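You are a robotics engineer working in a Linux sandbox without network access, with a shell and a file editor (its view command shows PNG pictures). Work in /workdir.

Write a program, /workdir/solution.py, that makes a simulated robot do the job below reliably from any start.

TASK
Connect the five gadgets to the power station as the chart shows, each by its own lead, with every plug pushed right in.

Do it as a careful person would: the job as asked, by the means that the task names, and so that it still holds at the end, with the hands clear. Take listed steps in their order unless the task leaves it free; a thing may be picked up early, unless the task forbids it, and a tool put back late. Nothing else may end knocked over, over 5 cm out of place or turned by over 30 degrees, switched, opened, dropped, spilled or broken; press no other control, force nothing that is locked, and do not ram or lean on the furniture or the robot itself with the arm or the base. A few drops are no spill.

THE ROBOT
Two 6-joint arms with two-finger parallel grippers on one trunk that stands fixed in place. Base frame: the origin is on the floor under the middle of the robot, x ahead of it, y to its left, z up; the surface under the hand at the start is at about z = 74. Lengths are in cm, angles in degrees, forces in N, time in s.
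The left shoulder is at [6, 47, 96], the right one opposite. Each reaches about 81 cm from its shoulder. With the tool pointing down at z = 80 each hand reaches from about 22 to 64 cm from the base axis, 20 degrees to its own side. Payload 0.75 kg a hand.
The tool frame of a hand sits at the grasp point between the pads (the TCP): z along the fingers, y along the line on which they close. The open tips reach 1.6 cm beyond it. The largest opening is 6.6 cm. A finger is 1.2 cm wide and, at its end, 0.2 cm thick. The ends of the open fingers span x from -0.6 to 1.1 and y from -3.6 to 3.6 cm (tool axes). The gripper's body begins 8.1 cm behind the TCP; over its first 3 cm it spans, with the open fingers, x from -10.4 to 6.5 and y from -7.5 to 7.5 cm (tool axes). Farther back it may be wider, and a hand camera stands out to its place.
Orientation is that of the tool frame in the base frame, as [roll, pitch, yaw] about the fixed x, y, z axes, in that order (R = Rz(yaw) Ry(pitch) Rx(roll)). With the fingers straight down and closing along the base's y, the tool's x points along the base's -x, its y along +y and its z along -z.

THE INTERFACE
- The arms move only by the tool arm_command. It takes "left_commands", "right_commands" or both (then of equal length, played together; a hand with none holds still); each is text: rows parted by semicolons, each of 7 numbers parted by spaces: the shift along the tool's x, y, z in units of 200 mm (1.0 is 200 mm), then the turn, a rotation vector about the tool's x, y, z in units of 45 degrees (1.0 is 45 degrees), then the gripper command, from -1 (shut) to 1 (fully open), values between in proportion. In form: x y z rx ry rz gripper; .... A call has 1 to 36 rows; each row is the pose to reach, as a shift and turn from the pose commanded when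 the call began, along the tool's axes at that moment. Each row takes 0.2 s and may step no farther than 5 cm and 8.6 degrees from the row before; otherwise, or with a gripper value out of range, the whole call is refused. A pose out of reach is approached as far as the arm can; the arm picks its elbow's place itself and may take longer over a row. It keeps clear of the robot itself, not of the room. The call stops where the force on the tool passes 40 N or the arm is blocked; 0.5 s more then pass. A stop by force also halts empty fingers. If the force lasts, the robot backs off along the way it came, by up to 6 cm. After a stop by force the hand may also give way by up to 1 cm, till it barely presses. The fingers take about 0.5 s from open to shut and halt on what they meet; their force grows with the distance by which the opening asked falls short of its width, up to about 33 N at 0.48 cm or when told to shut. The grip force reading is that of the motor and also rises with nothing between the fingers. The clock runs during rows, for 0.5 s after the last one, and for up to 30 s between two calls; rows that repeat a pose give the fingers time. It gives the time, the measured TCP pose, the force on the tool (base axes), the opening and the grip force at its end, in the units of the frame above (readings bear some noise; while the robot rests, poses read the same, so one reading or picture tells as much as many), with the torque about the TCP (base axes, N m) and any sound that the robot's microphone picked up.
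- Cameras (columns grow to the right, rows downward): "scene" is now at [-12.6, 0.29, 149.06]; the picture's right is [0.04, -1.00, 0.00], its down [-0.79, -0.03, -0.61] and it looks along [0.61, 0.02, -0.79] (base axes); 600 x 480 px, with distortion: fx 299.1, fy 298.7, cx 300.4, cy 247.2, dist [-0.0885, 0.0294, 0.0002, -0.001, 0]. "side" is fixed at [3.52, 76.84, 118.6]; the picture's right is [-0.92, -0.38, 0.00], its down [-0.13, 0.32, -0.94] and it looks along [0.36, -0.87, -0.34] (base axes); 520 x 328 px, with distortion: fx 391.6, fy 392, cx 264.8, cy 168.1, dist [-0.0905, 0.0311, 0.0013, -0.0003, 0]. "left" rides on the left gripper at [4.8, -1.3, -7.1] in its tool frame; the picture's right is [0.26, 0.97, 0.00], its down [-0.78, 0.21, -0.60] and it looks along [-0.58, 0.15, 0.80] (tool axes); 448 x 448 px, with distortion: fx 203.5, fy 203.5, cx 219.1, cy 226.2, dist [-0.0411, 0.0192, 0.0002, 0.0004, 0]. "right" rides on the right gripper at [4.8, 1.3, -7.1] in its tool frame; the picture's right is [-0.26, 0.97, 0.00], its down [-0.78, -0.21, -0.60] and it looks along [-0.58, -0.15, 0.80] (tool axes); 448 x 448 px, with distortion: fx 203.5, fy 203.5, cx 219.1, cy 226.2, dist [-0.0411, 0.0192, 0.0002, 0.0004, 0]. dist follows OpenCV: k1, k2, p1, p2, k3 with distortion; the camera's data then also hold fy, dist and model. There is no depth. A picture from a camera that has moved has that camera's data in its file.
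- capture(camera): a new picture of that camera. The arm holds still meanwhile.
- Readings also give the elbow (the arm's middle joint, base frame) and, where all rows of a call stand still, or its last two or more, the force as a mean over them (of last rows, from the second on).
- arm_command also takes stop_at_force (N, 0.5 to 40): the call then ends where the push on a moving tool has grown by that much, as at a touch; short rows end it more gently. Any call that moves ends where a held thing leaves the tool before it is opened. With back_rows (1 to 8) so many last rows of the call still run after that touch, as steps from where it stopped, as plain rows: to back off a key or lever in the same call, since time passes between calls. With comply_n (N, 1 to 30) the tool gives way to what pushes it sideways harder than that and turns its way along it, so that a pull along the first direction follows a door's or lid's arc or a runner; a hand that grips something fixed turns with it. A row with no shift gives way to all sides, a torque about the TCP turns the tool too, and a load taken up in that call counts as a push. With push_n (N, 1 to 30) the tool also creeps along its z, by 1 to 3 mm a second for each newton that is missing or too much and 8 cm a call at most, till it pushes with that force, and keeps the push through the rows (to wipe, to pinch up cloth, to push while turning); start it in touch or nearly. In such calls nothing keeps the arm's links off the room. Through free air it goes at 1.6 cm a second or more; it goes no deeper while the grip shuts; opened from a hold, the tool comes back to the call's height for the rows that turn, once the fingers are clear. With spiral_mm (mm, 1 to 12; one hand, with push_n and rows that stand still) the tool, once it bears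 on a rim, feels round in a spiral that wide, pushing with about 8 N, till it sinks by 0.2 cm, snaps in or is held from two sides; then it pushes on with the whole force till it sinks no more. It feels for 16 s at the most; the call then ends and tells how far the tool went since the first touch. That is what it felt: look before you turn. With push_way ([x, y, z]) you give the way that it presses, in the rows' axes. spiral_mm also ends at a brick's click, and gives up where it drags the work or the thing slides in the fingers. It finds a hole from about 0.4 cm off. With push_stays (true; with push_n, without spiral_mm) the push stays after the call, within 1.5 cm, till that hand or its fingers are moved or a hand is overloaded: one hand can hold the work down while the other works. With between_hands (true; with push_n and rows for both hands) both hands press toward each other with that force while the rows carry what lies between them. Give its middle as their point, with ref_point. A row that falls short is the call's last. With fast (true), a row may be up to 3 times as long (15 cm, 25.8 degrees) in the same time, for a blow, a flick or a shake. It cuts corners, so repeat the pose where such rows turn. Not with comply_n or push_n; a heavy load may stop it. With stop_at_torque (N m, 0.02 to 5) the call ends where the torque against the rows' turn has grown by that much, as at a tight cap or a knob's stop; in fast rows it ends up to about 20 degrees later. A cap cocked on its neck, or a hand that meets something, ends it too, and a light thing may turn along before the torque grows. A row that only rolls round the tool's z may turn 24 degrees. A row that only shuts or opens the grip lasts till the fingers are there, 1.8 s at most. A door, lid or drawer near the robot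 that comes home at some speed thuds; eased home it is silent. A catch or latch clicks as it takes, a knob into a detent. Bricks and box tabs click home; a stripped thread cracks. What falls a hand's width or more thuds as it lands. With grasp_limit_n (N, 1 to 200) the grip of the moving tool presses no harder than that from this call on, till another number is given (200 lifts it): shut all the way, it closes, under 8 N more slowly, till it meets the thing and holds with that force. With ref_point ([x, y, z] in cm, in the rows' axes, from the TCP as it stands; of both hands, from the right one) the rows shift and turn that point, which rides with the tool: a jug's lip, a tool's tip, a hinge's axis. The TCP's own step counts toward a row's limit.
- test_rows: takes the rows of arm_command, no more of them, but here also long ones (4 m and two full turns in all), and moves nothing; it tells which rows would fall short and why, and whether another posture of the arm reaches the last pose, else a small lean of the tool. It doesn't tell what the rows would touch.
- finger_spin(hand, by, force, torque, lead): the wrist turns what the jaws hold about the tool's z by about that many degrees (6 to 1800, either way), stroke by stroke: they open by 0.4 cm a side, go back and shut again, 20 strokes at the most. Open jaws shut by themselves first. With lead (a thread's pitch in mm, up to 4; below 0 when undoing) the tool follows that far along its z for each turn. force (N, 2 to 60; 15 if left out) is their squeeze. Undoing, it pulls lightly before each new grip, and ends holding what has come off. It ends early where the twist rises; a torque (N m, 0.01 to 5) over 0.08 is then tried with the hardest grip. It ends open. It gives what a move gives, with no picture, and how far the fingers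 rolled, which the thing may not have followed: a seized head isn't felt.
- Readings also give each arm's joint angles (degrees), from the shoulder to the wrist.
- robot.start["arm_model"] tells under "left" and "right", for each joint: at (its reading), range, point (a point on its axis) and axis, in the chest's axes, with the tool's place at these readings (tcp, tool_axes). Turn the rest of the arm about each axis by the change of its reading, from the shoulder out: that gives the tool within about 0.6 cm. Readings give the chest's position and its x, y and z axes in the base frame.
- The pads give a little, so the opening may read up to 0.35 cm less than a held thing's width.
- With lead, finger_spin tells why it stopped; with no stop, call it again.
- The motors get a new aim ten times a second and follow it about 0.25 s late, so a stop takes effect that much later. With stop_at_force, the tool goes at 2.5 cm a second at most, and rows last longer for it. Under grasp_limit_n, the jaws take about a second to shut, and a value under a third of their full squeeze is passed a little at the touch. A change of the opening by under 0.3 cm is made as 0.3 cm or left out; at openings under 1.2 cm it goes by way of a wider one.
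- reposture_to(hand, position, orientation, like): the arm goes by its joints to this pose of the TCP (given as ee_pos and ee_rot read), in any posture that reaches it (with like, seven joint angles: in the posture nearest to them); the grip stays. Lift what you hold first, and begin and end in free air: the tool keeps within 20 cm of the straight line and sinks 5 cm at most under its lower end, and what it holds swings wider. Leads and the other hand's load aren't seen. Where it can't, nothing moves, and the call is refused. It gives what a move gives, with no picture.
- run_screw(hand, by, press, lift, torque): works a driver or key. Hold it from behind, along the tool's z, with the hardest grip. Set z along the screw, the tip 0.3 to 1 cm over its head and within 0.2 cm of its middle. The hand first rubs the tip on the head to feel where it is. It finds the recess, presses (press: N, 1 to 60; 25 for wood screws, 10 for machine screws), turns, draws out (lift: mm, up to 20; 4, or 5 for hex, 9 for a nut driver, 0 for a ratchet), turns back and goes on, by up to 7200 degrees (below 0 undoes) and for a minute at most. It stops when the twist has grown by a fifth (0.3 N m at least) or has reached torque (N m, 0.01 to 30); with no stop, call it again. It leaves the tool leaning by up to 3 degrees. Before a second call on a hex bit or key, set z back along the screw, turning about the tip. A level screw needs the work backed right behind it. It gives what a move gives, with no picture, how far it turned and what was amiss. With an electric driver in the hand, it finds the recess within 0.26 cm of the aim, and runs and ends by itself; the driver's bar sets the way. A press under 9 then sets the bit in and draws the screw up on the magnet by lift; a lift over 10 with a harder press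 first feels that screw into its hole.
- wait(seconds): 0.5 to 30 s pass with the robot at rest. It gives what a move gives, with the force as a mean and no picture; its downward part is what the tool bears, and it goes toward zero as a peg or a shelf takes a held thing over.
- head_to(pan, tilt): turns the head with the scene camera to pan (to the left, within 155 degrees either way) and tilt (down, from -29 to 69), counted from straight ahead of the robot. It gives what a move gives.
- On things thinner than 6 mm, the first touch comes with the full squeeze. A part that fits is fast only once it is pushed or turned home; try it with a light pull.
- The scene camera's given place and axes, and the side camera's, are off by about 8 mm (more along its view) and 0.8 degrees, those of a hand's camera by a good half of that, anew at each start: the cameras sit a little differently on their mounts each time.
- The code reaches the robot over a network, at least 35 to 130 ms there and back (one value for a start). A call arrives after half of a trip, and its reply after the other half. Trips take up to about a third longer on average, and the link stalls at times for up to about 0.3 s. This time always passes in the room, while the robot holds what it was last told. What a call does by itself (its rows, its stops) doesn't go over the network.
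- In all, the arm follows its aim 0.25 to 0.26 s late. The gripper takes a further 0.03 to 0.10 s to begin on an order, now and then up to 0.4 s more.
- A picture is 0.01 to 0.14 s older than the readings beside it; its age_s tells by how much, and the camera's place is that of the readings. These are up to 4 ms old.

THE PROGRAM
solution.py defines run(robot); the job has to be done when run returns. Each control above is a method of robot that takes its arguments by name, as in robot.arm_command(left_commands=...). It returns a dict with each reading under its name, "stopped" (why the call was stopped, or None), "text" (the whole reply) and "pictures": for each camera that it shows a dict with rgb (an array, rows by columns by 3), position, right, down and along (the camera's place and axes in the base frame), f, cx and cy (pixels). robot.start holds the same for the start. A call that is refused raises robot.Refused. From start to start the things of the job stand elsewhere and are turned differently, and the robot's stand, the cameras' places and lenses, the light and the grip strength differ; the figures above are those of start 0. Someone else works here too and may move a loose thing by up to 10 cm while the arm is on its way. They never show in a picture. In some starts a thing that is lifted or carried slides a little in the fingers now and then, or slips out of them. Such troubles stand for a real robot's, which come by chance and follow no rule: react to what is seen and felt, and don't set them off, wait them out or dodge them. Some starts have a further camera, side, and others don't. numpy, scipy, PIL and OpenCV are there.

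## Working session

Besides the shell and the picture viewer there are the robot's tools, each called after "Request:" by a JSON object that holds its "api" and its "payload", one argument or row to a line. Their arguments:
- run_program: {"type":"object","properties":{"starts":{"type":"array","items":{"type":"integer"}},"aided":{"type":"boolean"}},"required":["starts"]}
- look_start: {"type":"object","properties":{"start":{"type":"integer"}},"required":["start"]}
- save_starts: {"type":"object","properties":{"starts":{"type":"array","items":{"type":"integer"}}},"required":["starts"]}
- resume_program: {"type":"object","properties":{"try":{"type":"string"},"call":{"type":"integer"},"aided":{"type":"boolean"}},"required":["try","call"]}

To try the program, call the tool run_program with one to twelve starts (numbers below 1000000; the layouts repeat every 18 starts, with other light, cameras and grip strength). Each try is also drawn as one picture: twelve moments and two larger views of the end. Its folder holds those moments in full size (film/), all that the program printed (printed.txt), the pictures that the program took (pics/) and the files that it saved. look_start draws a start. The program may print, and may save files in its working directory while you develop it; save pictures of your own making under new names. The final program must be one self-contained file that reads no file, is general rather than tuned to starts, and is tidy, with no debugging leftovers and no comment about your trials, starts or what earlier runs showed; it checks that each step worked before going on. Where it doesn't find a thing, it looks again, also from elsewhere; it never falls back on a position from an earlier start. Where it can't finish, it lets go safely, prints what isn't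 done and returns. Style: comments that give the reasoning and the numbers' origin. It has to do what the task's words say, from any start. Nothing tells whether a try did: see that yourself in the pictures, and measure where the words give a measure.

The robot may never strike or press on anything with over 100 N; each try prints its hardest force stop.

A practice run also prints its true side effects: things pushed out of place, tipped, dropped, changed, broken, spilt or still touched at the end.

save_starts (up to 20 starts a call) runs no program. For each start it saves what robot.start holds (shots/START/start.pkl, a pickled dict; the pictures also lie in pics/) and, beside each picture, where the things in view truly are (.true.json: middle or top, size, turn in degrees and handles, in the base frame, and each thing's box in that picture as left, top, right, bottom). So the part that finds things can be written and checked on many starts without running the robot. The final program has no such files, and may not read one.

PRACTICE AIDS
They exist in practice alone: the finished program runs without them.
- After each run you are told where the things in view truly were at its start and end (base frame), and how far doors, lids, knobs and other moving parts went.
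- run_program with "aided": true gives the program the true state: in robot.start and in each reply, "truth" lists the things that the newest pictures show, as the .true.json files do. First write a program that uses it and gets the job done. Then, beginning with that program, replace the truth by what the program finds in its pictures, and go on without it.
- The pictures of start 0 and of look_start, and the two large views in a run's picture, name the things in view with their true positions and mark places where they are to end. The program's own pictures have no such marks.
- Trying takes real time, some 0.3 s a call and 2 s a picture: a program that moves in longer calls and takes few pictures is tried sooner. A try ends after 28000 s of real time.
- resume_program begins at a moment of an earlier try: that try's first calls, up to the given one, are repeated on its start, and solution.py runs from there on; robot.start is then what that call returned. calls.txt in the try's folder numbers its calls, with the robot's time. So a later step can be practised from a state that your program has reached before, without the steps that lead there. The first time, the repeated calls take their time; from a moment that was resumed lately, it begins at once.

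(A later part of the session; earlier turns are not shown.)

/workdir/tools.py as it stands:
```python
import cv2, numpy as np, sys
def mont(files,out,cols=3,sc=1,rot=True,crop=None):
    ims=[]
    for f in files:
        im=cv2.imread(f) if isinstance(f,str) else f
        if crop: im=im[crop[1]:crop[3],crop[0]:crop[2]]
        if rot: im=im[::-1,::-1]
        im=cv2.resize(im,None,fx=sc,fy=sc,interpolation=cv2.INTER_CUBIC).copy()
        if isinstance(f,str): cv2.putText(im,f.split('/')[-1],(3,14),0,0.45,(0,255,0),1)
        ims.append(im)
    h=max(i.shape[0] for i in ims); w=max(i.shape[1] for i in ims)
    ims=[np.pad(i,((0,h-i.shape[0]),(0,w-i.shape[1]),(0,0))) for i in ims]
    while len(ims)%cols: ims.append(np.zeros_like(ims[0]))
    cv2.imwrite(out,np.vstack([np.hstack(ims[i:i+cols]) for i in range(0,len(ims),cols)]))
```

Request:
{"api": "run_program", "payload": {
  "starts": [1008,2017,3009,4036,5045,6055,7064,8073,9084,10095],
  "aided": true
}}

```text
start 1008: the program ran to its end; ended at 1082 s after 784 calls; force stops 2, the hardest at 40 N; side effects: none; picture: runs/031_start1008/film.png
truly, at the start (base frame, cm): red charging lead middle [27.2, -15.5, 75.1]; red wide plug middle [38.6, -12.6, 75.3], turned -90.0 degrees; red small plug middle [38.6, -18.4, 75.5], turned -90.0 degrees; yellow charging lead middle [27.2, 25.0, 75.1]; yellow wide plug middle [38.6, 27.9, 75.3], turned -90.0 degrees; yellow small plug middle [38.5, 22.1, 75.3], turned -90.0 degrees; black charging lead middle [27.2, 11.5, 75.1]; black wide plug middle [38.6, 14.4, 75.3], turned -90.0 degrees; black small plug middle [38.6, 8.6, 75.5], turned -90.0 degrees; white charging lead middle [27.2, -29.0, 75.1]; white wide plug middle [38.6, -26.1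, 75.3], turned -90.0 degrees; white small plug middle [38.5, -31.9, 75.3], turned -90.0 degrees; purple charging lead middle [27.2, -2.0, 75.1]; purple wide plug middle [38.6, 0.9, 75.3], turned -90.0 degrees; purple small plug middle [38.5, -4.9, 75.3], turned -90.0 degrees; charging board middle [37.7, -2.0, 76.0], turned -90.0 degrees
truly, at the end (base frame, cm): red charging lead middle [37.5, -4.2, 75.9]; red wide plug middle [44.5, 8.6, 78.1], turned -90.0 degrees; red small plug middle [49.5, -14.9, 77.1], turned -91.0 degrees; yellow charging lead middle [40.0, 17.4, 76.4]; yellow wide plug middle [44.5, 4.8, 78.1], turned -91.0 degrees; yellow small plug middle [49.9, 28.5, 77.1], turned -89.0 degrees; black charging lead middle [37.5, -12.4, 76.1]; black wide plug middle [44.5, 1.0, 78.1], turned -90.0 degrees; black small plug middle [48.9, -24.5, 77.1], turned -92.0 degrees; white charging lead middle [39.2, 8.6, 77.2]; white wide plug middle [44.5, -2.8, 78.1], turned -91.0 degrees; white small plug middle [50.9, 17.9, 77.1], turned -89.0 degrees; purple charging lead middle [36.3, -20.6, 76.1]; purple wide plug middle [44.5, -6.7, 78.1], turned -89.0 degrees; purple small plug middle [45.4, -34.0, 77.1], turned -90.0 degrees; battery pack middle [51.8, -34.0, 76.9], turned -90.0 degrees
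[513] result white wide plug missed
Setback: the white wide plug slid in the fingers.
ps~ bs~ pw~ rs rw~ rw bs~ bw bs yw ys ww ww ws~ ws pw ps
real 1071 sim 1081.6 calls 784 home 10

start 2017: the program ran to its end; ended at 1020 s after 743 calls; force stops 5, the hardest at 40 N; side effects: none; picture: runs/031_start2017/film.png
truly, at the start (base frame, cm): red charging lead middle [33.8, -9.2, 75.1]; red wide plug middle [45.2, -6.4, 75.3], turned -90.0 degrees; red small plug middle [45.2, -12.2, 75.5], turned -90.0 degrees; yellow charging lead middle [34.0, 31.2, 75.1]; yellow wide plug middle [45.5, 34.1, 75.3], turned -90.0 degrees; yellow small plug middle [45.3, 28.3, 75.3], turned -90.0 degrees; black charging lead middle [34.0, 17.8, 75.1]; black wide plug middle [45.4, 20.6, 75.3], turned -90.0 degrees; black small plug middle [45.4, 14.8, 75.5], turned -90.0 degrees; white charging lead middle [33.7, -22.7, 75.1]; white wide plug middle [45.1, -19.9, 75.3], turned -90.0 degrees; white small plug middle [45.0, -25.7, 75.3], turned -90.0 degrees; purple charging lead middle [33.9, 4.2, 75.1]; purple wide plug middle [45.3, 7.1, 75.3], turned -90.0 degrees; purple small plug middle [45.1, 1.3, 75.3], turned -90.0 degrees; charging board middle [44.4, 4.2, 76.0], turned -90.0 degrees
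truly, at the end (base frame, cm): red charging lead middle [44.1, 2.0, 76.2]; red wide plug middle [51.3, 14.9, 78.1], turned -90.0 degrees; red small plug middle [56.0, -8.7, 77.1], turned -92.0 degrees; yellow charging lead middle [46.6, 23.6, 76.4]; yellow wide plug middle [51.2, 11.1, 78.1], turned -92.0 degrees; yellow small plug middle [56.6, 34.6, 77.1], turned -87.0 degrees; black charging lead middle [44.0, -6.3, 76.3]; black wide plug middle [51.1, 7.1, 78.1], turned -84.0 degrees; black small plug middle [55.5, -18.3, 77.1], turned -91.0 degrees; white charging lead middle [46.3, 15.4, 77.4]; white wide plug middle [51.1, 3.6, 78.1], turned -93.0 degrees; white small plug middle [57.7, 24.1, 77.1], turned -90.0 degrees; purple charging lead middle [42.9, -13.7, 76.0]; purple wide plug middle [51.2, -0.3, 78.1], turned -90.0 degrees; purple small plug middle [51.9, -27.8, 77.1], turned -90.0 degrees; travel speaker middle [60.8, 34.7, 78.6], turned -90.0 degrees
[355] drag black small plug -2
Setback: a cord lay against the black small plug.
ps~ bs~ pw rs rw~ rw bs~ bw bs bs yw ys ww~ ww ws~ ws ps
real 990 sim 1020.0 calls 743 home 10

start 3009: the program ran to its end; ended at 1214 s after 837 calls; force stops 4, the hardest at 40 N; side effects: none; picture: runs/031_start3009/film.png
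truly, at the start (base frame, cm): red charging lead middle [32.2, -10.5, 75.1]; red wide plug middle [43.6, -7.6, 75.3], turned -90.0 degrees; red small plug middle [43.6, -13.4, 75.5], turned -90.0 degrees; yellow charging lead middle [32.2, 30.0, 75.1]; yellow wide plug middle [43.6, 32.9, 75.3], turned -90.0 degrees; yellow small plug middle [43.5, 27.1, 75.3], turned -90.0 degrees; black charging lead middle [32.2, 16.5, 75.1]; black wide plug middle [43.6, 19.4, 75.3], turned -90.0 degrees; black small plug middle [43.6, 13.6, 75.5], turned -90.0 degrees; white charging lead middle [32.2, -24.0, 75.1]; white wide plug middle [43.6, -21.1, 75.3], turned -90.0 degrees; white small plug middle [43.5, -26.9, 75.3], turned -90.0 degrees; purple charging lead middle [32.2, 3.0, 75.1]; purple wide plug middle [43.6, 5.9, 75.3], turned -90.0 degrees; purple small plug middle [43.5, 0.1, 75.3], turned -90.0 degrees; alarm clock middle [59.3, 23.0, 78.8], turned -90.0 degrees
truly, at the end (base frame, cm): red charging lead middle [42.5, 0.7, 76.2]; red wide plug middle [49.5, 13.7, 78.1], turned -89.0 degrees; red small plug middle [54.5, -10.0, 77.1], turned -92.0 degrees; yellow charging lead middle [45.0, 22.4, 76.4]; yellow wide plug middle [49.6, 10.0, 78.1], turned -91.0 degrees; yellow small plug middle [54.9, 33.5, 77.1], turned -88.0 degrees; black charging lead middle [42.5, -7.4, 76.4]; black wide plug middle [49.6, 6.1, 78.1], turned -89.0 degrees; black small plug middle [54.0, -19.4, 77.1], turned -91.0 degrees; white charging lead middle [44.5, 14.2, 77.6]; white wide plug middle [49.6, 2.3, 78.1], turned -90.0 degrees; white small plug middle [55.9, 23.0, 77.1], turned -90.0 degrees; purple charging lead middle [41.3, -15.0, 75.9]; purple wide plug middle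 [49.5, -1.5, 78.0], turned -89.0 degrees; purple small plug middle [50.5, -29.0, 77.0], turned -90.0 degrees; battery pack middle [56.9, -29.0, 76.9], turned -90.0 degrees
Setback: the white wide plug slid in the fingers.
Setback: the white wide plug slid in the fingers.
Setback: the white wide plug slid in the fingers.
[671] result white wide plug stuck
ps~ pw~ pw rs rw~ rw bs~ bw bs yw ys ww~ ww ww ww ww ws~ ws ps
real 1183 sim 1213.5 calls 837 home 10

start 4036: the program ran to its end; ended at 975 s after 704 calls; force stops 4, the hardest at 40 N; side effects: none; picture: runs/031_start4036/film.png
truly, at the start (base frame, cm): red charging lead middle [32.2, -15.5, 75.1]; red wide plug middle [43.6, -12.6, 75.3], turned -90.0 degrees; red small plug middle [43.6, -18.4, 75.5], turned -90.0 degrees; yellow charging lead middle [32.2, 25.0, 75.1]; yellow wide plug middle [43.6, 27.9, 75.3], turned -90.0 degrees; yellow small plug middle [43.5, 22.1, 75.3], turned -90.0 degrees; black charging lead middle [32.2, 11.5, 75.1]; black wide plug middle [43.6, 14.4, 75.3], turned -90.0 degrees; black small plug middle [43.6, 8.6, 75.5], turned -90.0 degrees; white charging lead middle [32.2, -29.0, 75.1]; white wide plug middle [43.6, -26.1, 75.3], turned -90.0 degrees; white small plug middle [43.5, -31.9, 75.3], turned -90.0 degrees; purple charging lead middle [32.2, -2.0, 75.1]; purple wide plug middle [43.6, 0.9, 75.3], turned -90.0 degrees; purple small plug middle [43.5, -4.9, 75.3], turned -90.0 degrees; alarm clock middle [59.4, 18.0, 78.8], turned -90.0 degrees
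truly, at the end (base frame, cm): red charging lead middle [42.6, -4.4, 76.2]; red wide plug middle [49.5, 8.7, 78.1], turned -89.0 degrees; red small plug middle [54.5, -15.1, 77.1], turned -91.0 degrees; yellow charging lead middle [45.0, 17.4, 76.4]; yellow wide plug middle [49.5, 4.9, 78.1], turned -91.0 degrees; yellow small plug middle [54.9, 28.4, 77.1], turned -89.0 degrees; black charging lead middle [42.4, -12.5, 76.3]; black wide plug middle [49.5, 1.0, 78.1], turned -87.0 degrees; black small plug middle [53.9, -24.4, 77.1], turned -91.0 degrees; white charging lead middle [44.6, 9.0, 77.5]; white wide plug middle [49.5, -2.7, 78.1], turned -90.0 degrees; white small plug middle [55.9, 18.0, 77.1], turned -90.0 degrees; purple charging lead middle [41.3, -20.0, 76.0]; purple wide plug middle [49.5, -6.5, 78.1], turned -90.0 degrees; purple small plug middle [50.4, -34.0, 77.1], turned -90.0 degrees; battery pack middle [56.8, -34.0, 76.9], turned -90.0 degrees
ps~ bs~ pw rs rw~ rw bs~ bw bs yw ys ww ws~ ws ps
real 938 sim 974.6 calls 704 home 10

start 5045: the program ran to its end; ended at 1477 s after 1039 calls; force stops 7, the hardest at 40 N; side effects: none; picture: runs/031_start5045/film.png
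truly, at the start (base frame, cm): red charging lead middle [33.4, -18.8, 75.1]; red wide plug middle [44.8, -16.1, 75.3], turned -91.0 degrees; red small plug middle [44.8, -21.8, 75.5], turned -91.0 degrees; yellow charging lead middle [33.9, 21.7, 75.1]; yellow wide plug middle [45.3, 24.4, 75.3], turned -91.0 degrees; yellow small plug middle [45.1, 18.7, 75.3], turned -91.0 degrees; black charging lead middle [33.7, 8.2, 75.1]; black wide plug middle [45.2, 10.9, 75.3], turned -91.0 degrees; black small plug middle [45.1, 5.1, 75.5], turned -91.0 degrees; white charging lead middle [33.2, -32.3, 75.1]; white wide plug middle [44.7, -29.5, 75.3], turned -91.0 degrees; white small plug middle [44.5, -35.3, 75.3], turned -91.0 degrees; purple charging lead middle [33.5, -5.3, 75.1]; purple wide plug middle [45.0, -2.6, 75.3], turned -91.0 degrees; purple small plug middle [44.8, -8.3, 75.3], turned -91.0 degrees; charging board middle [44.1, -5.4, 76.0], turned -91.0 degrees
truly, at the end (base frame, cm): red charging lead middle [44.5, -7.7, 76.2]; red wide plug middle [51.7, 5.2, 78.1], turned -90.0 degrees; red small plug middle [56.0, -18.4, 77.1], turned -94.0 degrees; yellow charging lead middle [47.4, 14.1, 76.4]; yellow wide plug middle [51.6, 1.4, 78.1], turned -92.0 degrees; yellow small plug middle [57.5, 24.9, 77.1], turned -89.0 degrees; black charging lead middle [44.0, -15.7, 76.3]; black wide plug middle [51.5, -2.5, 78.1], turned -90.0 degrees; black small plug middle [55.2, -27.9, 77.1], turned -93.0 degrees; white charging lead middle [38.4, 4.5, 76.3]; white wide plug middle [51.4, -6.2, 78.1], turned -93.0 degrees; white small plug middle [32.9, 1.7, 76.1], turned 119.0 degrees; purple charging lead middle [42.7, -23.2, 76.0]; purple wide plug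 middle [51.3, -10.0, 78.1], turned -91.0 degrees; purple small plug middle [51.5, -37.4, 77.1], turned -92.0 degrees; battery pack middle [57.9, -37.6, 76.9], turned -91.0 degrees
Setback: the purple wide plug slid in the fingers.
Setback: the red wide plug no longer lies as it did.
[310] regrip red wide plug 1.82
Setback: the white small plug slid in the fingers.
[767] result white small plug stuck
[772] result white small plug stuck
Setback: the white small plug did not go into its socket.
[785] board moved [ 0.6   0.25  0.    0.    0.   -0.01]
Setback: the left arm was stopped on its way.
Setback: the white small plug stood on its edge.
Setback: the white small plug stood on its edge.
[896] drag white small plug -2
Setback: a cord lay against the white small plug.
Setback: the fingers closed to 0.81 cm on the white small plug.
Setback: the white small plug stood on its edge.
bs~ ps~ pw pw rs rw~ rw rw bs~ bw~ bw bs yw ys ww ws~ ws ws ws~ ws~ ws~ ws ws ws ws ps
real 1385 sim 1476.8 calls 1039 home 9

start 6055: the program ran to its end; ended at 1023 s after 733 calls; force stops 4, the hardest at 40 N; side effects: none; picture: runs/031_start6055/film.png
truly, at the start (base frame, cm): red charging lead middle [27.9, -9.9, 75.1]; red wide plug middle [39.3, -7.1, 75.3], turned -90.0 degrees; red small plug middle [39.3, -12.8, 75.5], turned -90.0 degrees; yellow charging lead middle [28.2, 30.6, 75.1]; yellow wide plug middle [39.6, 33.4, 75.3], turned -90.0 degrees; yellow small plug middle [39.4, 27.7, 75.3], turned -90.0 degrees; black charging lead middle [28.1, 17.1, 75.1]; black wide plug middle [39.5, 19.9, 75.3], turned -90.0 degrees; black small plug middle [39.5, 14.2, 75.5], turned -90.0 degrees; white charging lead middle [27.8, -23.4, 75.1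]; white wide plug middle [39.2, -20.6, 75.3], turned -90.0 degrees; white small plug middle [39.1, -26.3, 75.3], turned -90.0 degrees; purple charging lead middle [28.0, 3.6, 75.1]; purple wide plug middle [39.4, 6.4, 75.3], turned -90.0 degrees; purple small plug middle [39.2, 0.7, 75.3], turned -90.0 degrees; mini fan middle [54.3, -9.6, 80.0], turned -90.0 degrees
truly, at the end (base frame, cm): red charging lead middle [38.2, 1.3, 76.0]; red wide plug middle [45.4, 14.1, 78.1], turned -89.0 degrees; red small plug middle [50.2, -9.4, 77.1], turned -92.0 degrees; yellow charging lead middle [40.9, 22.9, 76.4]; yellow wide plug middle [45.4, 10.3, 78.1], turned -91.0 degrees; yellow small plug middle [50.9, 33.9, 77.1], turned -89.0 degrees; black charging lead middle [38.2, -6.9, 76.1]; black wide plug middle [45.3, 6.5, 78.1], turned -90.0 degrees; black small plug middle [49.6, -19.0, 77.1], turned -92.0 degrees; white charging lead middle [40.2, 14.3, 77.3]; white wide plug middle [45.3, 2.7, 78.1], turned -92.0 degrees; white small plug middle [51.8, 23.5, 77.1], turned -90.0 degrees; purple charging lead middle [37.0, -15.0, 76.2]; purple wide plug middle [45.3, -1.2, 78.2], turned -90.0 degrees; purple small plug middle [45.9, -28.5, 77.1], turned -90.0 degrees; travel speaker middle [55.1, 33.9, 78.6], turned -90.0 degrees
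ps~ bs~ pw~ rs rw bs~ bw bs yw ys ww ws~ ws pw~ pw ps
real 981 sim 1022.8 calls 733 home 10

start 7064: the program ran to its end; ended at 995 s after 727 calls; force stops 2, the hardest at 40 N; side effects: none; picture: runs/031_start7064/film.png
truly, at the start (base frame, cm): red charging lead middle [28.2, -14.5, 75.1]; red wide plug middle [39.6, -11.7, 75.3], turned -90.0 degrees; red small plug middle [39.6, -17.5, 75.5], turned -91.0 degrees; yellow charging lead middle [28.5, 26.0, 75.1]; yellow wide plug middle [40.0, 28.8, 75.3], turned -90.0 degrees; yellow small plug middle [39.8, 23.0, 75.3], turned -91.0 degrees; black charging lead middle [28.4, 12.5, 75.1]; black wide plug middle [39.8, 15.3, 75.3], turned -90.0 degrees; black small plug middle [39.8, 9.5, 75.5], turned -91.0 degrees; white charging lead middle [28.0, -28.0, 75.1]; white wide plug middle [39.5, -25.2, 75.3], turned -90.0 degrees; white small plug middle [39.3, -31.0, 75.3], turned -91.0 degrees; purple charging lead middle [28.3, -1.0, 75.1]; purple wide plug middle [39.7, 1.8, 75.3], turned -90.0 degrees; purple small plug middle [39.5, -4.0, 75.3], turned -91.0 degrees; charging board middle [38.8, -1.1, 76.0], turned -91.0 degrees
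truly, at the end (base frame, cm): red charging lead middle [38.6, -3.3, 75.9]; red wide plug middle [45.7, 9.6, 78.1], turned -90.0 degrees; red small plug middle [50.5, -14.2, 77.1], turned -92.0 degrees; yellow charging lead middle [41.3, 18.3, 76.4]; yellow wide plug middle [45.7, 5.8, 78.1], turned -91.0 degrees; yellow small plug middle [51.3, 29.3, 77.1], turned -90.0 degrees; black charging lead middle [38.5, -11.4, 76.1]; black wide plug middle [45.6, 2.0, 78.1], turned -90.0 degrees; black small plug middle [49.8, -23.6, 77.1], turned -92.0 degrees; white charging lead middle [40.7, 9.6, 77.1]; white wide plug middle [45.6, -1.8, 78.1], turned -92.0 degrees; white small plug middle [52.2, 18.8, 77.1], turned -90.0 degrees; purple charging lead middle [37.3, -19.5, 76.1]; purple wide plug middle [45.6, -5.7, 78.1], turned -90.0 degrees; purple small plug middle [46.2, -33.1, 77.1], turned -91.0 degrees; battery pack middle [52.6, -33.2, 76.9], turned -91.0 degrees
ps~ bs~ pw~ rs rw~ rw bs~ bw bs yw ys ww ws~ ws pw ps
real 978 sim 995.0 calls 727 home 10

start 8073: the program ran to its end; ended at 1098 s after 752 calls; force stops 0; side effects: none; picture: runs/031_start8073/film.png
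truly, at the start (base frame, cm): red charging lead middle [28.8, -19.1, 75.1]; red wide plug middle [40.2, -16.2, 75.3], turned -90.0 degrees; red small plug middle [40.2, -22.0, 75.5], turned -90.0 degrees; yellow charging lead middle [29.0, 21.4, 75.1]; yellow wide plug middle [40.4, 24.3, 75.3], turned -90.0 degrees; yellow small plug middle [40.2, 18.5, 75.3], turned -90.0 degrees; black charging lead middle [28.9, 7.9, 75.1]; black wide plug middle [40.3, 10.8, 75.3], turned -90.0 degrees; black small plug middle [40.3, 5.0, 75.5], turned -90.0 degrees; white charging lead middle [28.8, -32.6, 75.1]; white wide plug middle [40.2, -29.7, 75.3], turned -90.0 degrees; white small plug middle [40.0, -35.5, 75.3], turned -90.0 degrees; purple charging lead middle [28.9, -5.6, 75.1]; purple wide plug middle [40.3, -2.7, 75.3], turned -90.0 degrees; purple small plug middle [40.1, -8.5, 75.3], turned -90.0 degrees; charging board middle [39.4, -5.6, 76.0], turned -90.0 degrees
truly, at the end (base frame, cm): red charging lead middle [39.1, -7.9, 75.9]; red wide plug middle [46.2, 4.9, 78.1], turned -90.0 degrees; red small plug middle [51.1, -18.7, 77.1], turned -92.0 degrees; yellow charging lead middle [41.8, 13.7, 76.4]; yellow wide plug middle [46.2, 1.1, 78.1], turned -91.0 degrees; yellow small plug middle [51.7, 24.8, 77.1], turned -89.0 degrees; black charging lead middle [39.0, -16.1, 76.1]; black wide plug middle [46.2, -2.8, 78.1], turned -88.0 degrees; black small plug middle [50.5, -28.1, 77.1], turned -91.0 degrees; white charging lead middle [41.7, 4.8, 76.9]; white wide plug middle [46.2, -6.5, 78.1], turned -91.0 degrees; white small plug middle [52.6, 14.3, 77.1], turned -90.0 degrees; purple charging lead middle [37.7, -24.0, 76.2]; purple wide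 plug middle [46.2, -10.4, 78.1], turned -90.0 degrees; purple small plug middle [46.9, -37.7, 77.1], turned -90.0 degrees; battery pack middle [53.3, -37.7, 76.9], turned -90.0 degrees
bs~ ps~ pw~ rs rw~ rw bs~ bw~ bw bs yw ys ww ws~ ws pw ps
real 1022 sim 1098.4 calls 752 home 10

start 9084: the program ran to its end; ended at 1088 s after 743 calls; force stops 4, the hardest at 40 N; side effects: none; picture: runs/031_start9084/film.png
truly, at the start (base frame, cm): red charging lead middle [33.8, -21.1, 75.1]; red wide plug middle [45.2, -18.0, 75.3], turned -89.0 degrees; red small plug middle [45.3, -23.8, 75.5], turned -89.0 degrees; yellow charging lead middle [33.0, 19.4, 75.1]; yellow wide plug middle [44.3, 22.5, 75.3], turned -89.0 degrees; yellow small plug middle [44.3, 16.7, 75.3], turned -89.0 degrees; black charging lead middle [33.3, 5.9, 75.1]; black wide plug middle [44.6, 9.0, 75.3], turned -89.0 degrees; black small plug middle [44.7, 3.2, 75.5], turned -89.0 degrees; white charging lead middle [34.1, -34.6, 75.1]; white wide plug middle [45.5, -31.5, 75.3], turned -89.0 degrees; white small plug middle [45.5, -37.3, 75.3], turned -89.0 degrees; purple charging lead middle [33.5, -7.6, 75.1]; purple wide plug middle [44.9, -4.5, 75.3], turned -89.0 degrees; purple small plug middle [44.9, -10.3, 75.3], turned -89.0 degrees; charging board middle [44.0, -7.4, 76.0], turned -89.0 degrees
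truly, at the end (base frame, cm): red charging lead middle [43.9, -9.9, 76.2]; red wide plug middle [50.6, 3.3, 78.1], turned -88.0 degrees; red small plug middle [56.0, -20.1, 77.1], turned -90.0 degrees; yellow charging lead middle [46.5, 12.0, 76.2]; yellow wide plug middle [50.7, -0.4, 78.1], turned -90.0 degrees; yellow small plug middle [55.6, 23.3, 77.1], turned -88.0 degrees; black charging lead middle [44.0, -18.0, 76.4]; black wide plug middle [50.8, -4.3, 78.1], turned -87.0 degrees; black small plug middle [55.7, -29.6, 77.1], turned -90.0 degrees; white charging lead middle [47.0, 5.5, 77.3]; white wide plug middle [50.9, -8.0, 78.1], turned -91.0 degrees; white small plug middle [56.8, 12.9, 77.1], turned -89.0 degrees; purple charging lead middle [42.9, -25.5, 75.9]; purple wide plug middle [51.0, -11.9, 78.1], turned -88.0 degrees; purple small plug middle [52.4, -39.1, 77.0], turned -90.0 degrees; battery pack middle [58.8, -39.1, 76.9], turned -89.0 degrees
[229] housing moved fan [ 13.67 -12.96]
[636] regrip white small plug 1.43
[722] housing moved fan [ 12.91 -12.88]
ps~ bs~ pw rs rw~ rw bs~ bw bs yw~ yw ys ww ws~ ws ps
real 1017 sim 1087.8 calls 743 home 10

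start 10095: the program ran to its end; ended at 1144 s after 795 calls; force stops 2, the hardest at 40 N; side effects: none; picture: runs/031_start10095/film.png
truly, at the start (base frame, cm): red charging lead middle [32.2, -20.5, 75.1]; red wide plug middle [43.6, -17.6, 75.3], turned -90.0 degrees; red small plug middle [43.6, -23.4, 75.5], turned -90.0 degrees; yellow charging lead middle [32.2, 20.0, 75.1]; yellow wide plug middle [43.6, 22.9, 75.3], turned -90.0 degrees; yellow small plug middle [43.5, 17.1, 75.3], turned -90.0 degrees; black charging lead middle [32.2, 6.5, 75.1]; black wide plug middle [43.6, 9.4, 75.3], turned -90.0 degrees; black small plug middle [43.6, 3.6, 75.5], turned -90.0 degrees; white charging lead middle [32.2, -34.0, 75.1]; white wide plug middle [43.6, -31.1, 75.3], turned -90.0 degrees; white small plug middle [43.5, -36.9, 75.3], turned -90.0 degrees; purple charging lead middle [32.2, -7.0, 75.1]; purple wide plug middle [43.6, -4.1, 75.3], turned -90.0 degrees; purple small plug middle [43.5, -9.9, 75.3], turned -90.0 degrees; charging board middle [42.7, -7.0, 76.0], turned -90.0 degrees
truly, at the end (base frame, cm): red charging lead middle [42.4, -9.3, 76.2]; red wide plug middle [49.5, 3.6, 78.1], turned -89.0 degrees; red small plug middle [54.5, -20.0, 77.1], turned -92.0 degrees; yellow charging lead middle [45.0, 12.4, 76.4]; yellow wide plug middle [49.5, -0.1, 78.1], turned -92.0 degrees; yellow small plug middle [54.9, 23.5, 77.1], turned -88.0 degrees; black charging lead middle [42.4, -17.6, 76.4]; black wide plug middle [49.5, -4.1, 78.1], turned -88.0 degrees; black small plug middle [53.9, -29.5, 77.1], turned -91.0 degrees; white charging lead middle [44.6, 4.3, 77.6]; white wide plug middle [49.5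, -7.7, 78.1], turned -94.0 degrees; white small plug middle [55.9, 13.0, 77.1], turned -90.0 degrees; purple charging lead middle [41.3, -25.1, 75.9]; purple wide plug middle [49.5, -11.6, 78.1], turned -89.0 degrees; purple small plug middle [50.4, -39.1, 77.1], turned -90.0 degrees; battery pack middle [56.8, -39.0, 76.9], turned -90.0 degrees
Setback: the fan is not where it was.
Setback: the fan is not where it was.
bs~ ps~ pw rs rs rs rw~ rw bs~ bw bs yw ys ww ws~ ws ps~ ps
real 1094 sim 1144.4 calls 795 home 10
```

```bash
cd /workdir && awk -F'[][]' '$2>=660 && $2<=1000' runs/031_start5045/log.txt | grep -E "carry|direct|Setback|STOP|grip|cords|spot|result|out of|held|aim|push|stop|heard|floor" | sed 's/(the readings.*//; s/  */ /g' | cut -c1-150
```

```text
[667] grip 0.16 0.09 0.08 1.26 1.18
[678] spot err [ 0.23 -0.11 0.04] 0 90 [74.9, 75.7]
[678] direct white small plug left 37 5.06
[685] floor [-2.5 -0.02] -0.08 -0.06
[688] spot err [ 0.03 -0.04 0.05] 0 90 [74.9, 75.7]
[688] cords white small plug 1.67
[697] grip 0.0 -0.05 -0.04 1.26 1.18
[699] held 9 19 25 2.88 [ 0.02 -0.38 -0.01 -0.01 -0.01 0.19] err [ 0.11 -0.22 -0.24] 4.4
[704] held 10 18 27 15.11 [ 0. 0.05 0. 0. -0.01 0.07] err [ 0.35 0.07 -0.15] -0.1
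[704] Setback the white small plug slid in the fingers
[715] spot err [ 0.24 -0.01 0.06] -1 90 [74.9, 75.7]
[715] direct white small plug left 37 4.7
[722] floor [-2.5 -0.03] -0.1 -0.09
[725] spot err [-0.01 -0.03 0.05] 0 90 [74.9, 75.7]
[725] cords white small plug 1.27
[734] grip 0.14 -0.07 -0.07 1.26 1.18
[736] held 14 18 25 1.05 [ 0.04 -0.32 -0.01 -0. -0.01 0.05] err [ 0.09 -0.2 -0.22] 4.0
[740] held 13 20 27 2.39 [ 0. 0.06 0. 0.01 -0.01 0.07] err [ 0.42 0.08 -0.13] -0.1
[743] held 16 20 27 2.31 [ 0. 0.06 0.01 0.01 -0.02 0.1 ] err [ 0.46 0.18 -0.17] 0.1
[745] held 18 18 27 0.5 [-0.01 0.05 -0. -0.01 0.01 -0.24] err [ 0.45 0.12 -0.03] 2.8
[751] aim white small plug 0 -0.06 [14.3 20.08 2.1 ] 1.18 err [ 0.44 0.11 -0.09] 3.0
[752] push 0 [ 0.14 -0.16 0.09] [0.14 0.07 0.2 ]
[753] push 2 [ 0.43 -0.1 0.2 ] [ 0.2 0.28 -0.04]
[754] push 4 [ 0.5 -0.21 0.13] [ 0.13 -0.06 -0.12]
[755] push 6 [ 0.51 -0.23 0.1 ] [ 0.21 -0.15 -0.06]
[756] push 8 [ 0.52 -0.24 0.09] [ 0.12 -0.05 -0.12]
[757] push 15 [ 0.52 -0.25 0.08] [ 0.29 0.02 -0.29]
[758] push 18 [ 0.53 -0.24 0.05] [-0.12 0.2 0.11]
[759] push 21 [ 0.55 -0.24 0.02] [0.04 0.11 0.13]
[760] push 24 [ 0.56 -0.25 -0. ] [-0.04 0.03 0.36]
[761] push 27 [ 0.59 -0.26 -0.02] [0.12 0.12 0.18]
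[762] STOP stopped in row 3 (left hand): the force on the tool passed its limit at 40 N 
[762] stop 30 [ 0.72 -0.2 0.02]
[763] push 30 [ 0.83 -0.21 0.1 ] [-0.06 0.59 0.18]
[764] STOP stopped in row 3 (left hand): the force on the tool passed its limit at 40 N 
[764] stop 33 [1.28 0.03 0.28]
[765] push 33 [1.4 0.21 0.28] [-0.48 0.74 0.36]
[767] result white small plug stuck err [ 0.52 0.11 -0.15] 2.8
[770] push 0 [ 1.56 0.15 -0.4 ] [-0.94 -0.35 -0.13]
[772] result white small plug stuck err [ 0.48 0.1 -0.31] -8.6
[775] Setback the white small plug did not go into its socket
[787] spot err [ 0.18 -0.03 -0.05] -1 90 [74.9, 75.9]
[787] carry white small plug right 15 [-15. 12.5 0. 15. ] room 5.53 cost 10.31 
[789] spot err [ 0.13 -0.38 -0.04] -1 90 [74.9, 75.9]
[789] cords white small plug 1.52
[798] grip 0.26 0.09 0.09 1.26 1.18
[809] spot err [ 0.18 0.11 -0.23] 35 83 [74.8, 76.7]
[809] carry white small plug left 15 [-14. 19. 0. 15.] room 6.06 cost 3.48 back
[811] spot err [ 0.14 -0.06 -0.23] 33 83 [74.8, 76.7]
[811] cords white small plug 2.0
[820] grip 0.15 0.06 0.06 0.76 0.76
[822] left hand out of reach, approached as far as the arm can: row 19 (row 19: joint 6 at its end (1 is at the shoulder); short by 0.1 cm and 6.0 deg
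[822] Setback the left arm was stopped on its way
[828] spot err [ 0.28 0.13 -0.35] 35 79 [74.8, 77.0]
[828] carry white small plug right 29 [-15. 17.5 0. 30. ] room 7.44 cost 3.12 
[831] spot err [-0.2 0.13 -0.35] 34 79 [74.8, 77.0]
[831] cords white small plug 1.0
[840] grip 0.09 -0.41 -0.41 0.76 0.76
[846] Setback the white small plug stood on its edge
[851] spot err [ 0.42 -0.15 -0.35] 40 80 [74.8, 77.0]
[854] spot err [ 0.41 0.23 -0.33] 37 80 [74.8, 77.0]
[854] direct white small plug left 28 2.91
[861] floor [-2.5 -0.02] -0.14 -0.08
[864] spot err [ 0.51 0.11 -0.63] 32 80 [74.8, 77.0]
[864] cords white small plug 0.24
[873] grip 0.27 0.03 0.02 0.76 0.76
[880] Setback the white small plug stood on its edge
[886] spot err [ 0.73 0.03 -0.61] 15 82 [74.9, 77.0]
[886] direct white small plug left 24 1.64
[893] floor [-2.5 -0.02] -0.11 -0.05
[896] spot err [ 0.72 0.01 -0.58] 13 82 [74.9, 77.0]
[896] cords white small plug -0.12
[905] Setback a cord lay against the white small plug
[911] spot err [ 0.24 0.19 -0.35] 39 80 [74.8, 77.0]
[911] direct white small plug left 21 0.93
[918] floor [-2.5 -0.02] -0.08 -0.04
[921] spot err [ 0.15 0.09 -0.34] 37 80 [74.8, 76.9]
[921] cords white small plug 1.97
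[930] grip 0.21 -0.01 -0.01 0.81 0.81
[930] Setback the fingers closed to 0.81 cm on the white small plug
[937] spot err [ 0.22 0.2 -0.35] 36 80 [74.8, 76.9]
[937] direct white small plug left 20 0.91
[944] floor [-2.5 -0.02] -0.04 0.02
[947] spot err [ 0.23 0.11 -0.35] 35 80 [74.8, 76.9]
[947] cords white small plug 2.0
[957] grip 0.19 0.01 0.02 0.84 0.73
[965] Setback the white small plug stood on its edge
[970] spot err [ 0.07 -0.06 0.01] 0 90 [74.9, 75.7]
[970] direct purple small plug right 15 0.0
[976] floor [-4. -0.01] 0.02 -0.05
[979] spot err [ 0.16 -0.41 0.01] -1 90 [74.9, 75.7]
[979] cords purple small plug 2.0
[988] grip 0.16 -0.01 -0.01 1.26 1.18
[990] held 20 27 36 2.36 [-0.03 -0.04 0. -0.1 0. -0.16] err [ 0.07 -0.4 -0.07] -1.8
[994] held 20 26 34 1.5 [ 0. 0. 0. -0.01 -0.09 -0.17] err [-0.17 0.08 -0.04] -2.1
[996] held 21 28 33 2.04 [ 0. -0. 0. -0.01 -0.05 -0.07] err [-0.13 0.08 -0.09] -2.4
[998] held 18 29 33 2.04 [ 0. -0. 0. -0. -0.05 -0.28] err [-0.06 0.07 -0.11] -3.4
```

```bash
cd /workdir && for s in 1008 3009 5045; do echo == $s; grep -B12 "slid in" runs/031_start$s/log.txt | grep -E "grip|held|Setback|result|push|aim" | sed 's/  */ /g' | cut -c1-130; done; echo; grep -B6 "fan is not" runs/031_start10095/log.txt | sed 's/  */ /g' | cut -c1-130;  grep -B3 "housing moved" runs/031_start9084/log.txt | sed 's/  */ /g' | cut -c1-130
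```

```text
== 1008
[508] push 6 [ 0.01 0.12 -0.24] [-0.27 0.1 -0.26]
[509] push 8 [ 0.2 -0.02 -0.25] [-0.17 0.06 -0.33]
[510] push 15 [ 0.21 -0.03 -0.21] [ 0.01 -0.12 -0.06]
[511] push 18 [ 0.25 -0.01 -0.23] [-0.19 -0.11 0.08]
[513] result white wide plug missed err [ 0.17 0.05 -0.28] -10.3
[520] held 15 23 39 10.09 [-0.01 -0.01 -0. -0.01 -0.03 -0.13] err [ 0.17 -0. -0.28] -14.3
[522] held 14 26 31 10.16 [-0.01 -0. -0. -0.02 -0.04 -0.24] err [ 0.1 0.02 -0.26] -12.8
[522] Setback the white wide plug slid in the fingers
== 3009
[545] grip 0.24 -0.08 -0.08 1.68 1.6
[547] held 12 14 33 17.6 [-0.03 -0.07 0. -0. -0.02 -0.09] err [-0.29 -0.47 -0.16] 0.7
[551] held 6 17 33 17.91 [ 0. -0.03 0. -0. -0.01 -0.09] err [-0.35 0.01 -0.23] -0.1
[551] Setback the white wide plug slid in the fingers
[580] grip 0.29 -0.1 -0.09 1.68 1.6
[582] held 7 15 31 15.94 [ 0.08 -0.02 0. -0. -0.01 -0.08] err [-0.19 -0.36 -0.14] 0.1
[582] Setback the white wide plug slid in the fingers
[610] grip 0.24 -0.09 -0.09 1.68 1.6
[612] held 9 19 35 26.78 [-0.16 -0.15 0. 0.02 -0.03 -0.12] err [-0.41 -0.52 -0.1 ] 0.5
[612] Setback the white wide plug slid in the fingers
== 5045
[116] grip 0.25 -0.34 -0.35 1.68 1.6
[118] held 14 27 44 9.81 [-0.07 -0. 0. 0.02 0.08 0.51] err [-0.22 0.11 -0.35] 2.0
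[118] Setback the purple wide plug slid in the fingers
[697] grip 0.0 -0.05 -0.04 1.26 1.18
[699] held 9 19 25 2.88 [ 0.02 -0.38 -0.01 -0.01 -0.01 0.19] err [ 0.11 -0.22 -0.24] 4.4
[704] held 10 18 27 15.11 [ 0. 0.05 0. 0. -0.01 0.07] err [ 0.35 0.07 -0.15] -0.1
[704] Setback the white small plug slid in the fingers

[171] nudge [ 0.05 -0.08 0.03 -0.15 -0.15 0.02]
[172] socket 2 25 [-0.05 -0.08 -0.15 -0.02 -0.06 -0.05] [0.14 0.05 0.04]
[172] held 15 28 30 6.44 [ 0.01 -0.03 0. 0. -0.02 -0.04] err [ 0.31 0.01 -0.07] 0.2
[173] nudge [-0.15 -0.19 -0.01 -0.4 0.2 -0.16]
[174] socket 2 20 [-0.03 0.09 -0.15 -0.01 -0.08 0.04] [0.13 0.05 0.05]
[174] held 16 26 29 6.35 [ 0.01 -0.03 0.01 0. -0.07 -0.04] err [ 0.3 0.05 -0.14] -1.2
[174] Setback the fan is not where it was
--
[208] nudge [ 0.03 -0.06 0.04 0.14 -0.21 0.18]
[209] socket 5 26 [ 0.3 -0.01 -0.11 -0.04 -0.24 -0.29] [0.1 0.03 0.04]
[209] held 19 23 32 2.32 [-0. -0.01 0. -0.01 -0.03 -0.11] err [ 0.17 0.02 -0.05] 0.2
[210] nudge [-0.11 -0.08 0.07 -0.01 0.54 -0.46]
[211] socket 2 20 [ 0.21 0.06 -0.12 -0.03 -0.24 -0.16] [0.12 0.04 0.05]
[211] held 15 24 30 3.21 [ 0. -0.02 0. -0.01 -0.05 0.02] err [ 0.22 0.05 -0.1 ] -1.6
[211] Setback the fan is not where it was
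[229] housing speaker 29 42
[229] housing clock 53 62
[229] housing fan 20 42
[229] housing moved fan [ 13.67 -12.96] -4.37
--
[719] inspect red wide plug 42 51 0.06 0.56
[722] board 24 79 [ 0.06 0.04 -0. 0.08 0.02 -0.11]
[722] socket 18 37 [-0.76 0.08 0.03 -0.04 0.07 1.21] [0.05 0.03 0.05]
[722] housing moved fan [ 12.91 -12.88] -3.15
```

```bash
cd /workdir && cat tmp/sh.py; cat tmp/ss.py; sed -n 1,29p lab.py; awk -F'[][]' '$2>=736 && $2<=753' runs/031_start5045/log.txt | grep -E "nudge|socket" | sed 's/  */ /g' | cut -c1-150
```

```text
# show kept views between two call numbers, cropped round the plug
from lab import *
run,a,b=sys.argv[1],int(sys.argv[2]),int(sys.argv[3]); r=int(sys.argv[4]) if len(sys.argv)>4 else 80
tags=sys.argv[5].split(',') if len(sys.argv)>5 else None
ims=[]
for e in load(run):
    if a<=e['n']<=b and e['tag'] not in('survey','chart') and (not tags or e['tag'] in tags):
        v=view(e); T=v.tool@e['held'] if 'held' in e else e['ppose']
        if T is None: T=v.tool@at(0,0,6)
        pts=v.pixels(apply(T,plug_edges(e['kind'],e['plug'].split()[0],apply(inv(T),v.camera[:3,3]))[:,:3]))
        c=np.clip(v.pixels(T[:3,3]),-50,500)
        ims.append(crop(v,c,r,320/(2*r),pts,label=f"{e['n']} {e['tag']}"))
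mont(ims[:16],'tmp/b.png',4,1,rot=False)
# show socket views with the fitted housing edges
from lab import *
run,a,b=sys.argv[1],int(sys.argv[2]),int(sys.argv[3]); ims=[]; kit=Kit()
for e in load(run):
    if a<=e['n']<=b and e['tag']=='socket':
        v=view(e); T=e['socket']; h=min(kit.housings,key=lambda h:abs(h.pose[1,3]-T[1,3])-h.size[1]/2)
        p=Plug('red',h,int(round(3-(T[1,3]-h.pose[1,3])/3.8)) if h.kind=='wide' else 3)
        pts=v.pixels(apply(T,p.socket_edges(apply(inv(T),v.camera[:3,3]))[:,:3])); pts=pts[v.shows(pts)]
        ims.append(crop(v,(224,170),170,1.2,pts,label=f"{e['n']} {e['tag']}"))
mont(ims[:12],'tmp/b.png',4,1,rot=False)
import sys; sys.path.insert(0,'/workdir')
import importlib, sol
from sol import *
import pickle, glob, time
from tools import mont
np.set_printoptions(precision=2,suppress=True,linewidth=170)
def load(run):
    V,cal=pickle.load(open(glob.glob(f'/workdir/runs/{run}/views.pkl')[0],'rb'))
    for e in V: e['run']=run
    return V
def view(e):
    v=View.__new__(View); v.__dict__.update(e['view']); h,w=v.rgb.shape[:2]
    v.hidden=np.unpackbits(v.hidden)[:h*w].reshape(h,w).copy()
    v.log=np.log(cv2.GaussianBlur(v.rgb.astype(np.float32),(0,0),0.7)+20); return v
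def crop(v,c,r=50,sc=4,pts=None,gamma=0.7,label=None,pts2=None):
    c=np.round(c).astype(int); im=np.pad(v.rgb,((300,300),(300,300),(0,0)))[c[1]+300-r:c[1]+300+r,c[0]+300-r:c[0]+300+r]
    im=cv2.resize((255*(im[:,:,::-1]/255.)**gamma).astype(np.uint8),None,fx=sc,fy=sc,interpolation=cv2.INTER_CUBIC)
    for P,col in ((pts,(0,255,0)),(pts2,(255,255,0))):
        if P is not None:
            for p in P: cv2.circle(im,tuple(np.round((p-c+r+.5)*sc-.5).astype(int)),1,col,-1)
    im=im[::-1,::-1].copy()
    if label: cv2.putText(im,label,(3,14),0,0.45,(0,255,0),1)
    return im
HOME=[('yellow','wide',29.9),('yellow','flat',24.1),('black','wide',16.4),('black','barrel',10.6),('purple','wide',2.9),('purple','flat',-2.9),('red','wide',-10.6),('red','barrel',-16.4),('white','wide',-24.1),('white','flat',-29.9)]
def top(e,per=6,x0=-21,x1=17,y=40,label=None):
    v=view(e); xs=np.arange(x1,x0,-1/per); ys=np.arange(y,-y,-1/per)
    P=np.stack(np.meshgrid(xs,ys,[0.3],indexing='ij'),-1)[:,:,0]; uv=v.pixels(P)
    im=sample(v.rgb,uv)[...,::-1]*((apply(inv(v.camera),P)[...,2]>2)[...,None]); im=(255*(im/255.)**0.85).astype(np.uint8).copy()
    cv2.putText(im,label or str(e['n']),(3,14),0,0.45,(0,0,0),2); return im
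[739] nudge [ 0.06 -0.09 -0.03 0.2 0.1 -0.2 ]
[740] socket 15 17 [-0.02 0.04 -0.01 0.04 -0.24 0.65] [0.09 0.03 0.02]
[741] nudge [-0.15 0.29 0.06 0.27 0.16 0.45]
[742] nudge [-0.11 -0.15 0.09 -0.76 -0.07 -0.43]
[743] socket 16 17 [-0.04 0.04 0.01 -0.01 -0.31 0.67] [0.07 0.03 0.01]
[744] nudge [ 0.16 -0.02 0.01 -0.38 0.23 -0.52]
[745] socket 16 16 [-0.05 0.03 0. -0.04 -0.32 0.62] [0.05 0.02 0.01]
[746] nudge [-0.18 -0.06 -0.13 -0.15 -0.02 -0.21]
[747] nudge [ 0.04 0.09 -0.08 0.16 0.1 0.13]
[748] nudge [ 0.02 -0.03 0.05 0.07 0.11 0.07]
[749] nudge [-0. 0.12 -0.08 0.15 0.01 0.21]
[750] nudge [ 0. 0.06 -0.03 0.14 0.03 0.21]
```

```bash
cd /workdir && ./py tmp/sh.py 031_start5045 697 775 70 held,aim,result && cp tmp/b.png tmp/b1.png && ./py tmp/sh.py 031_start3009 545 680 70 held,aim,result && cp tmp/b.png tmp/b2.png && ./py tmp/ss.py 031_start10095 150 260
```

```text
(no output)
```

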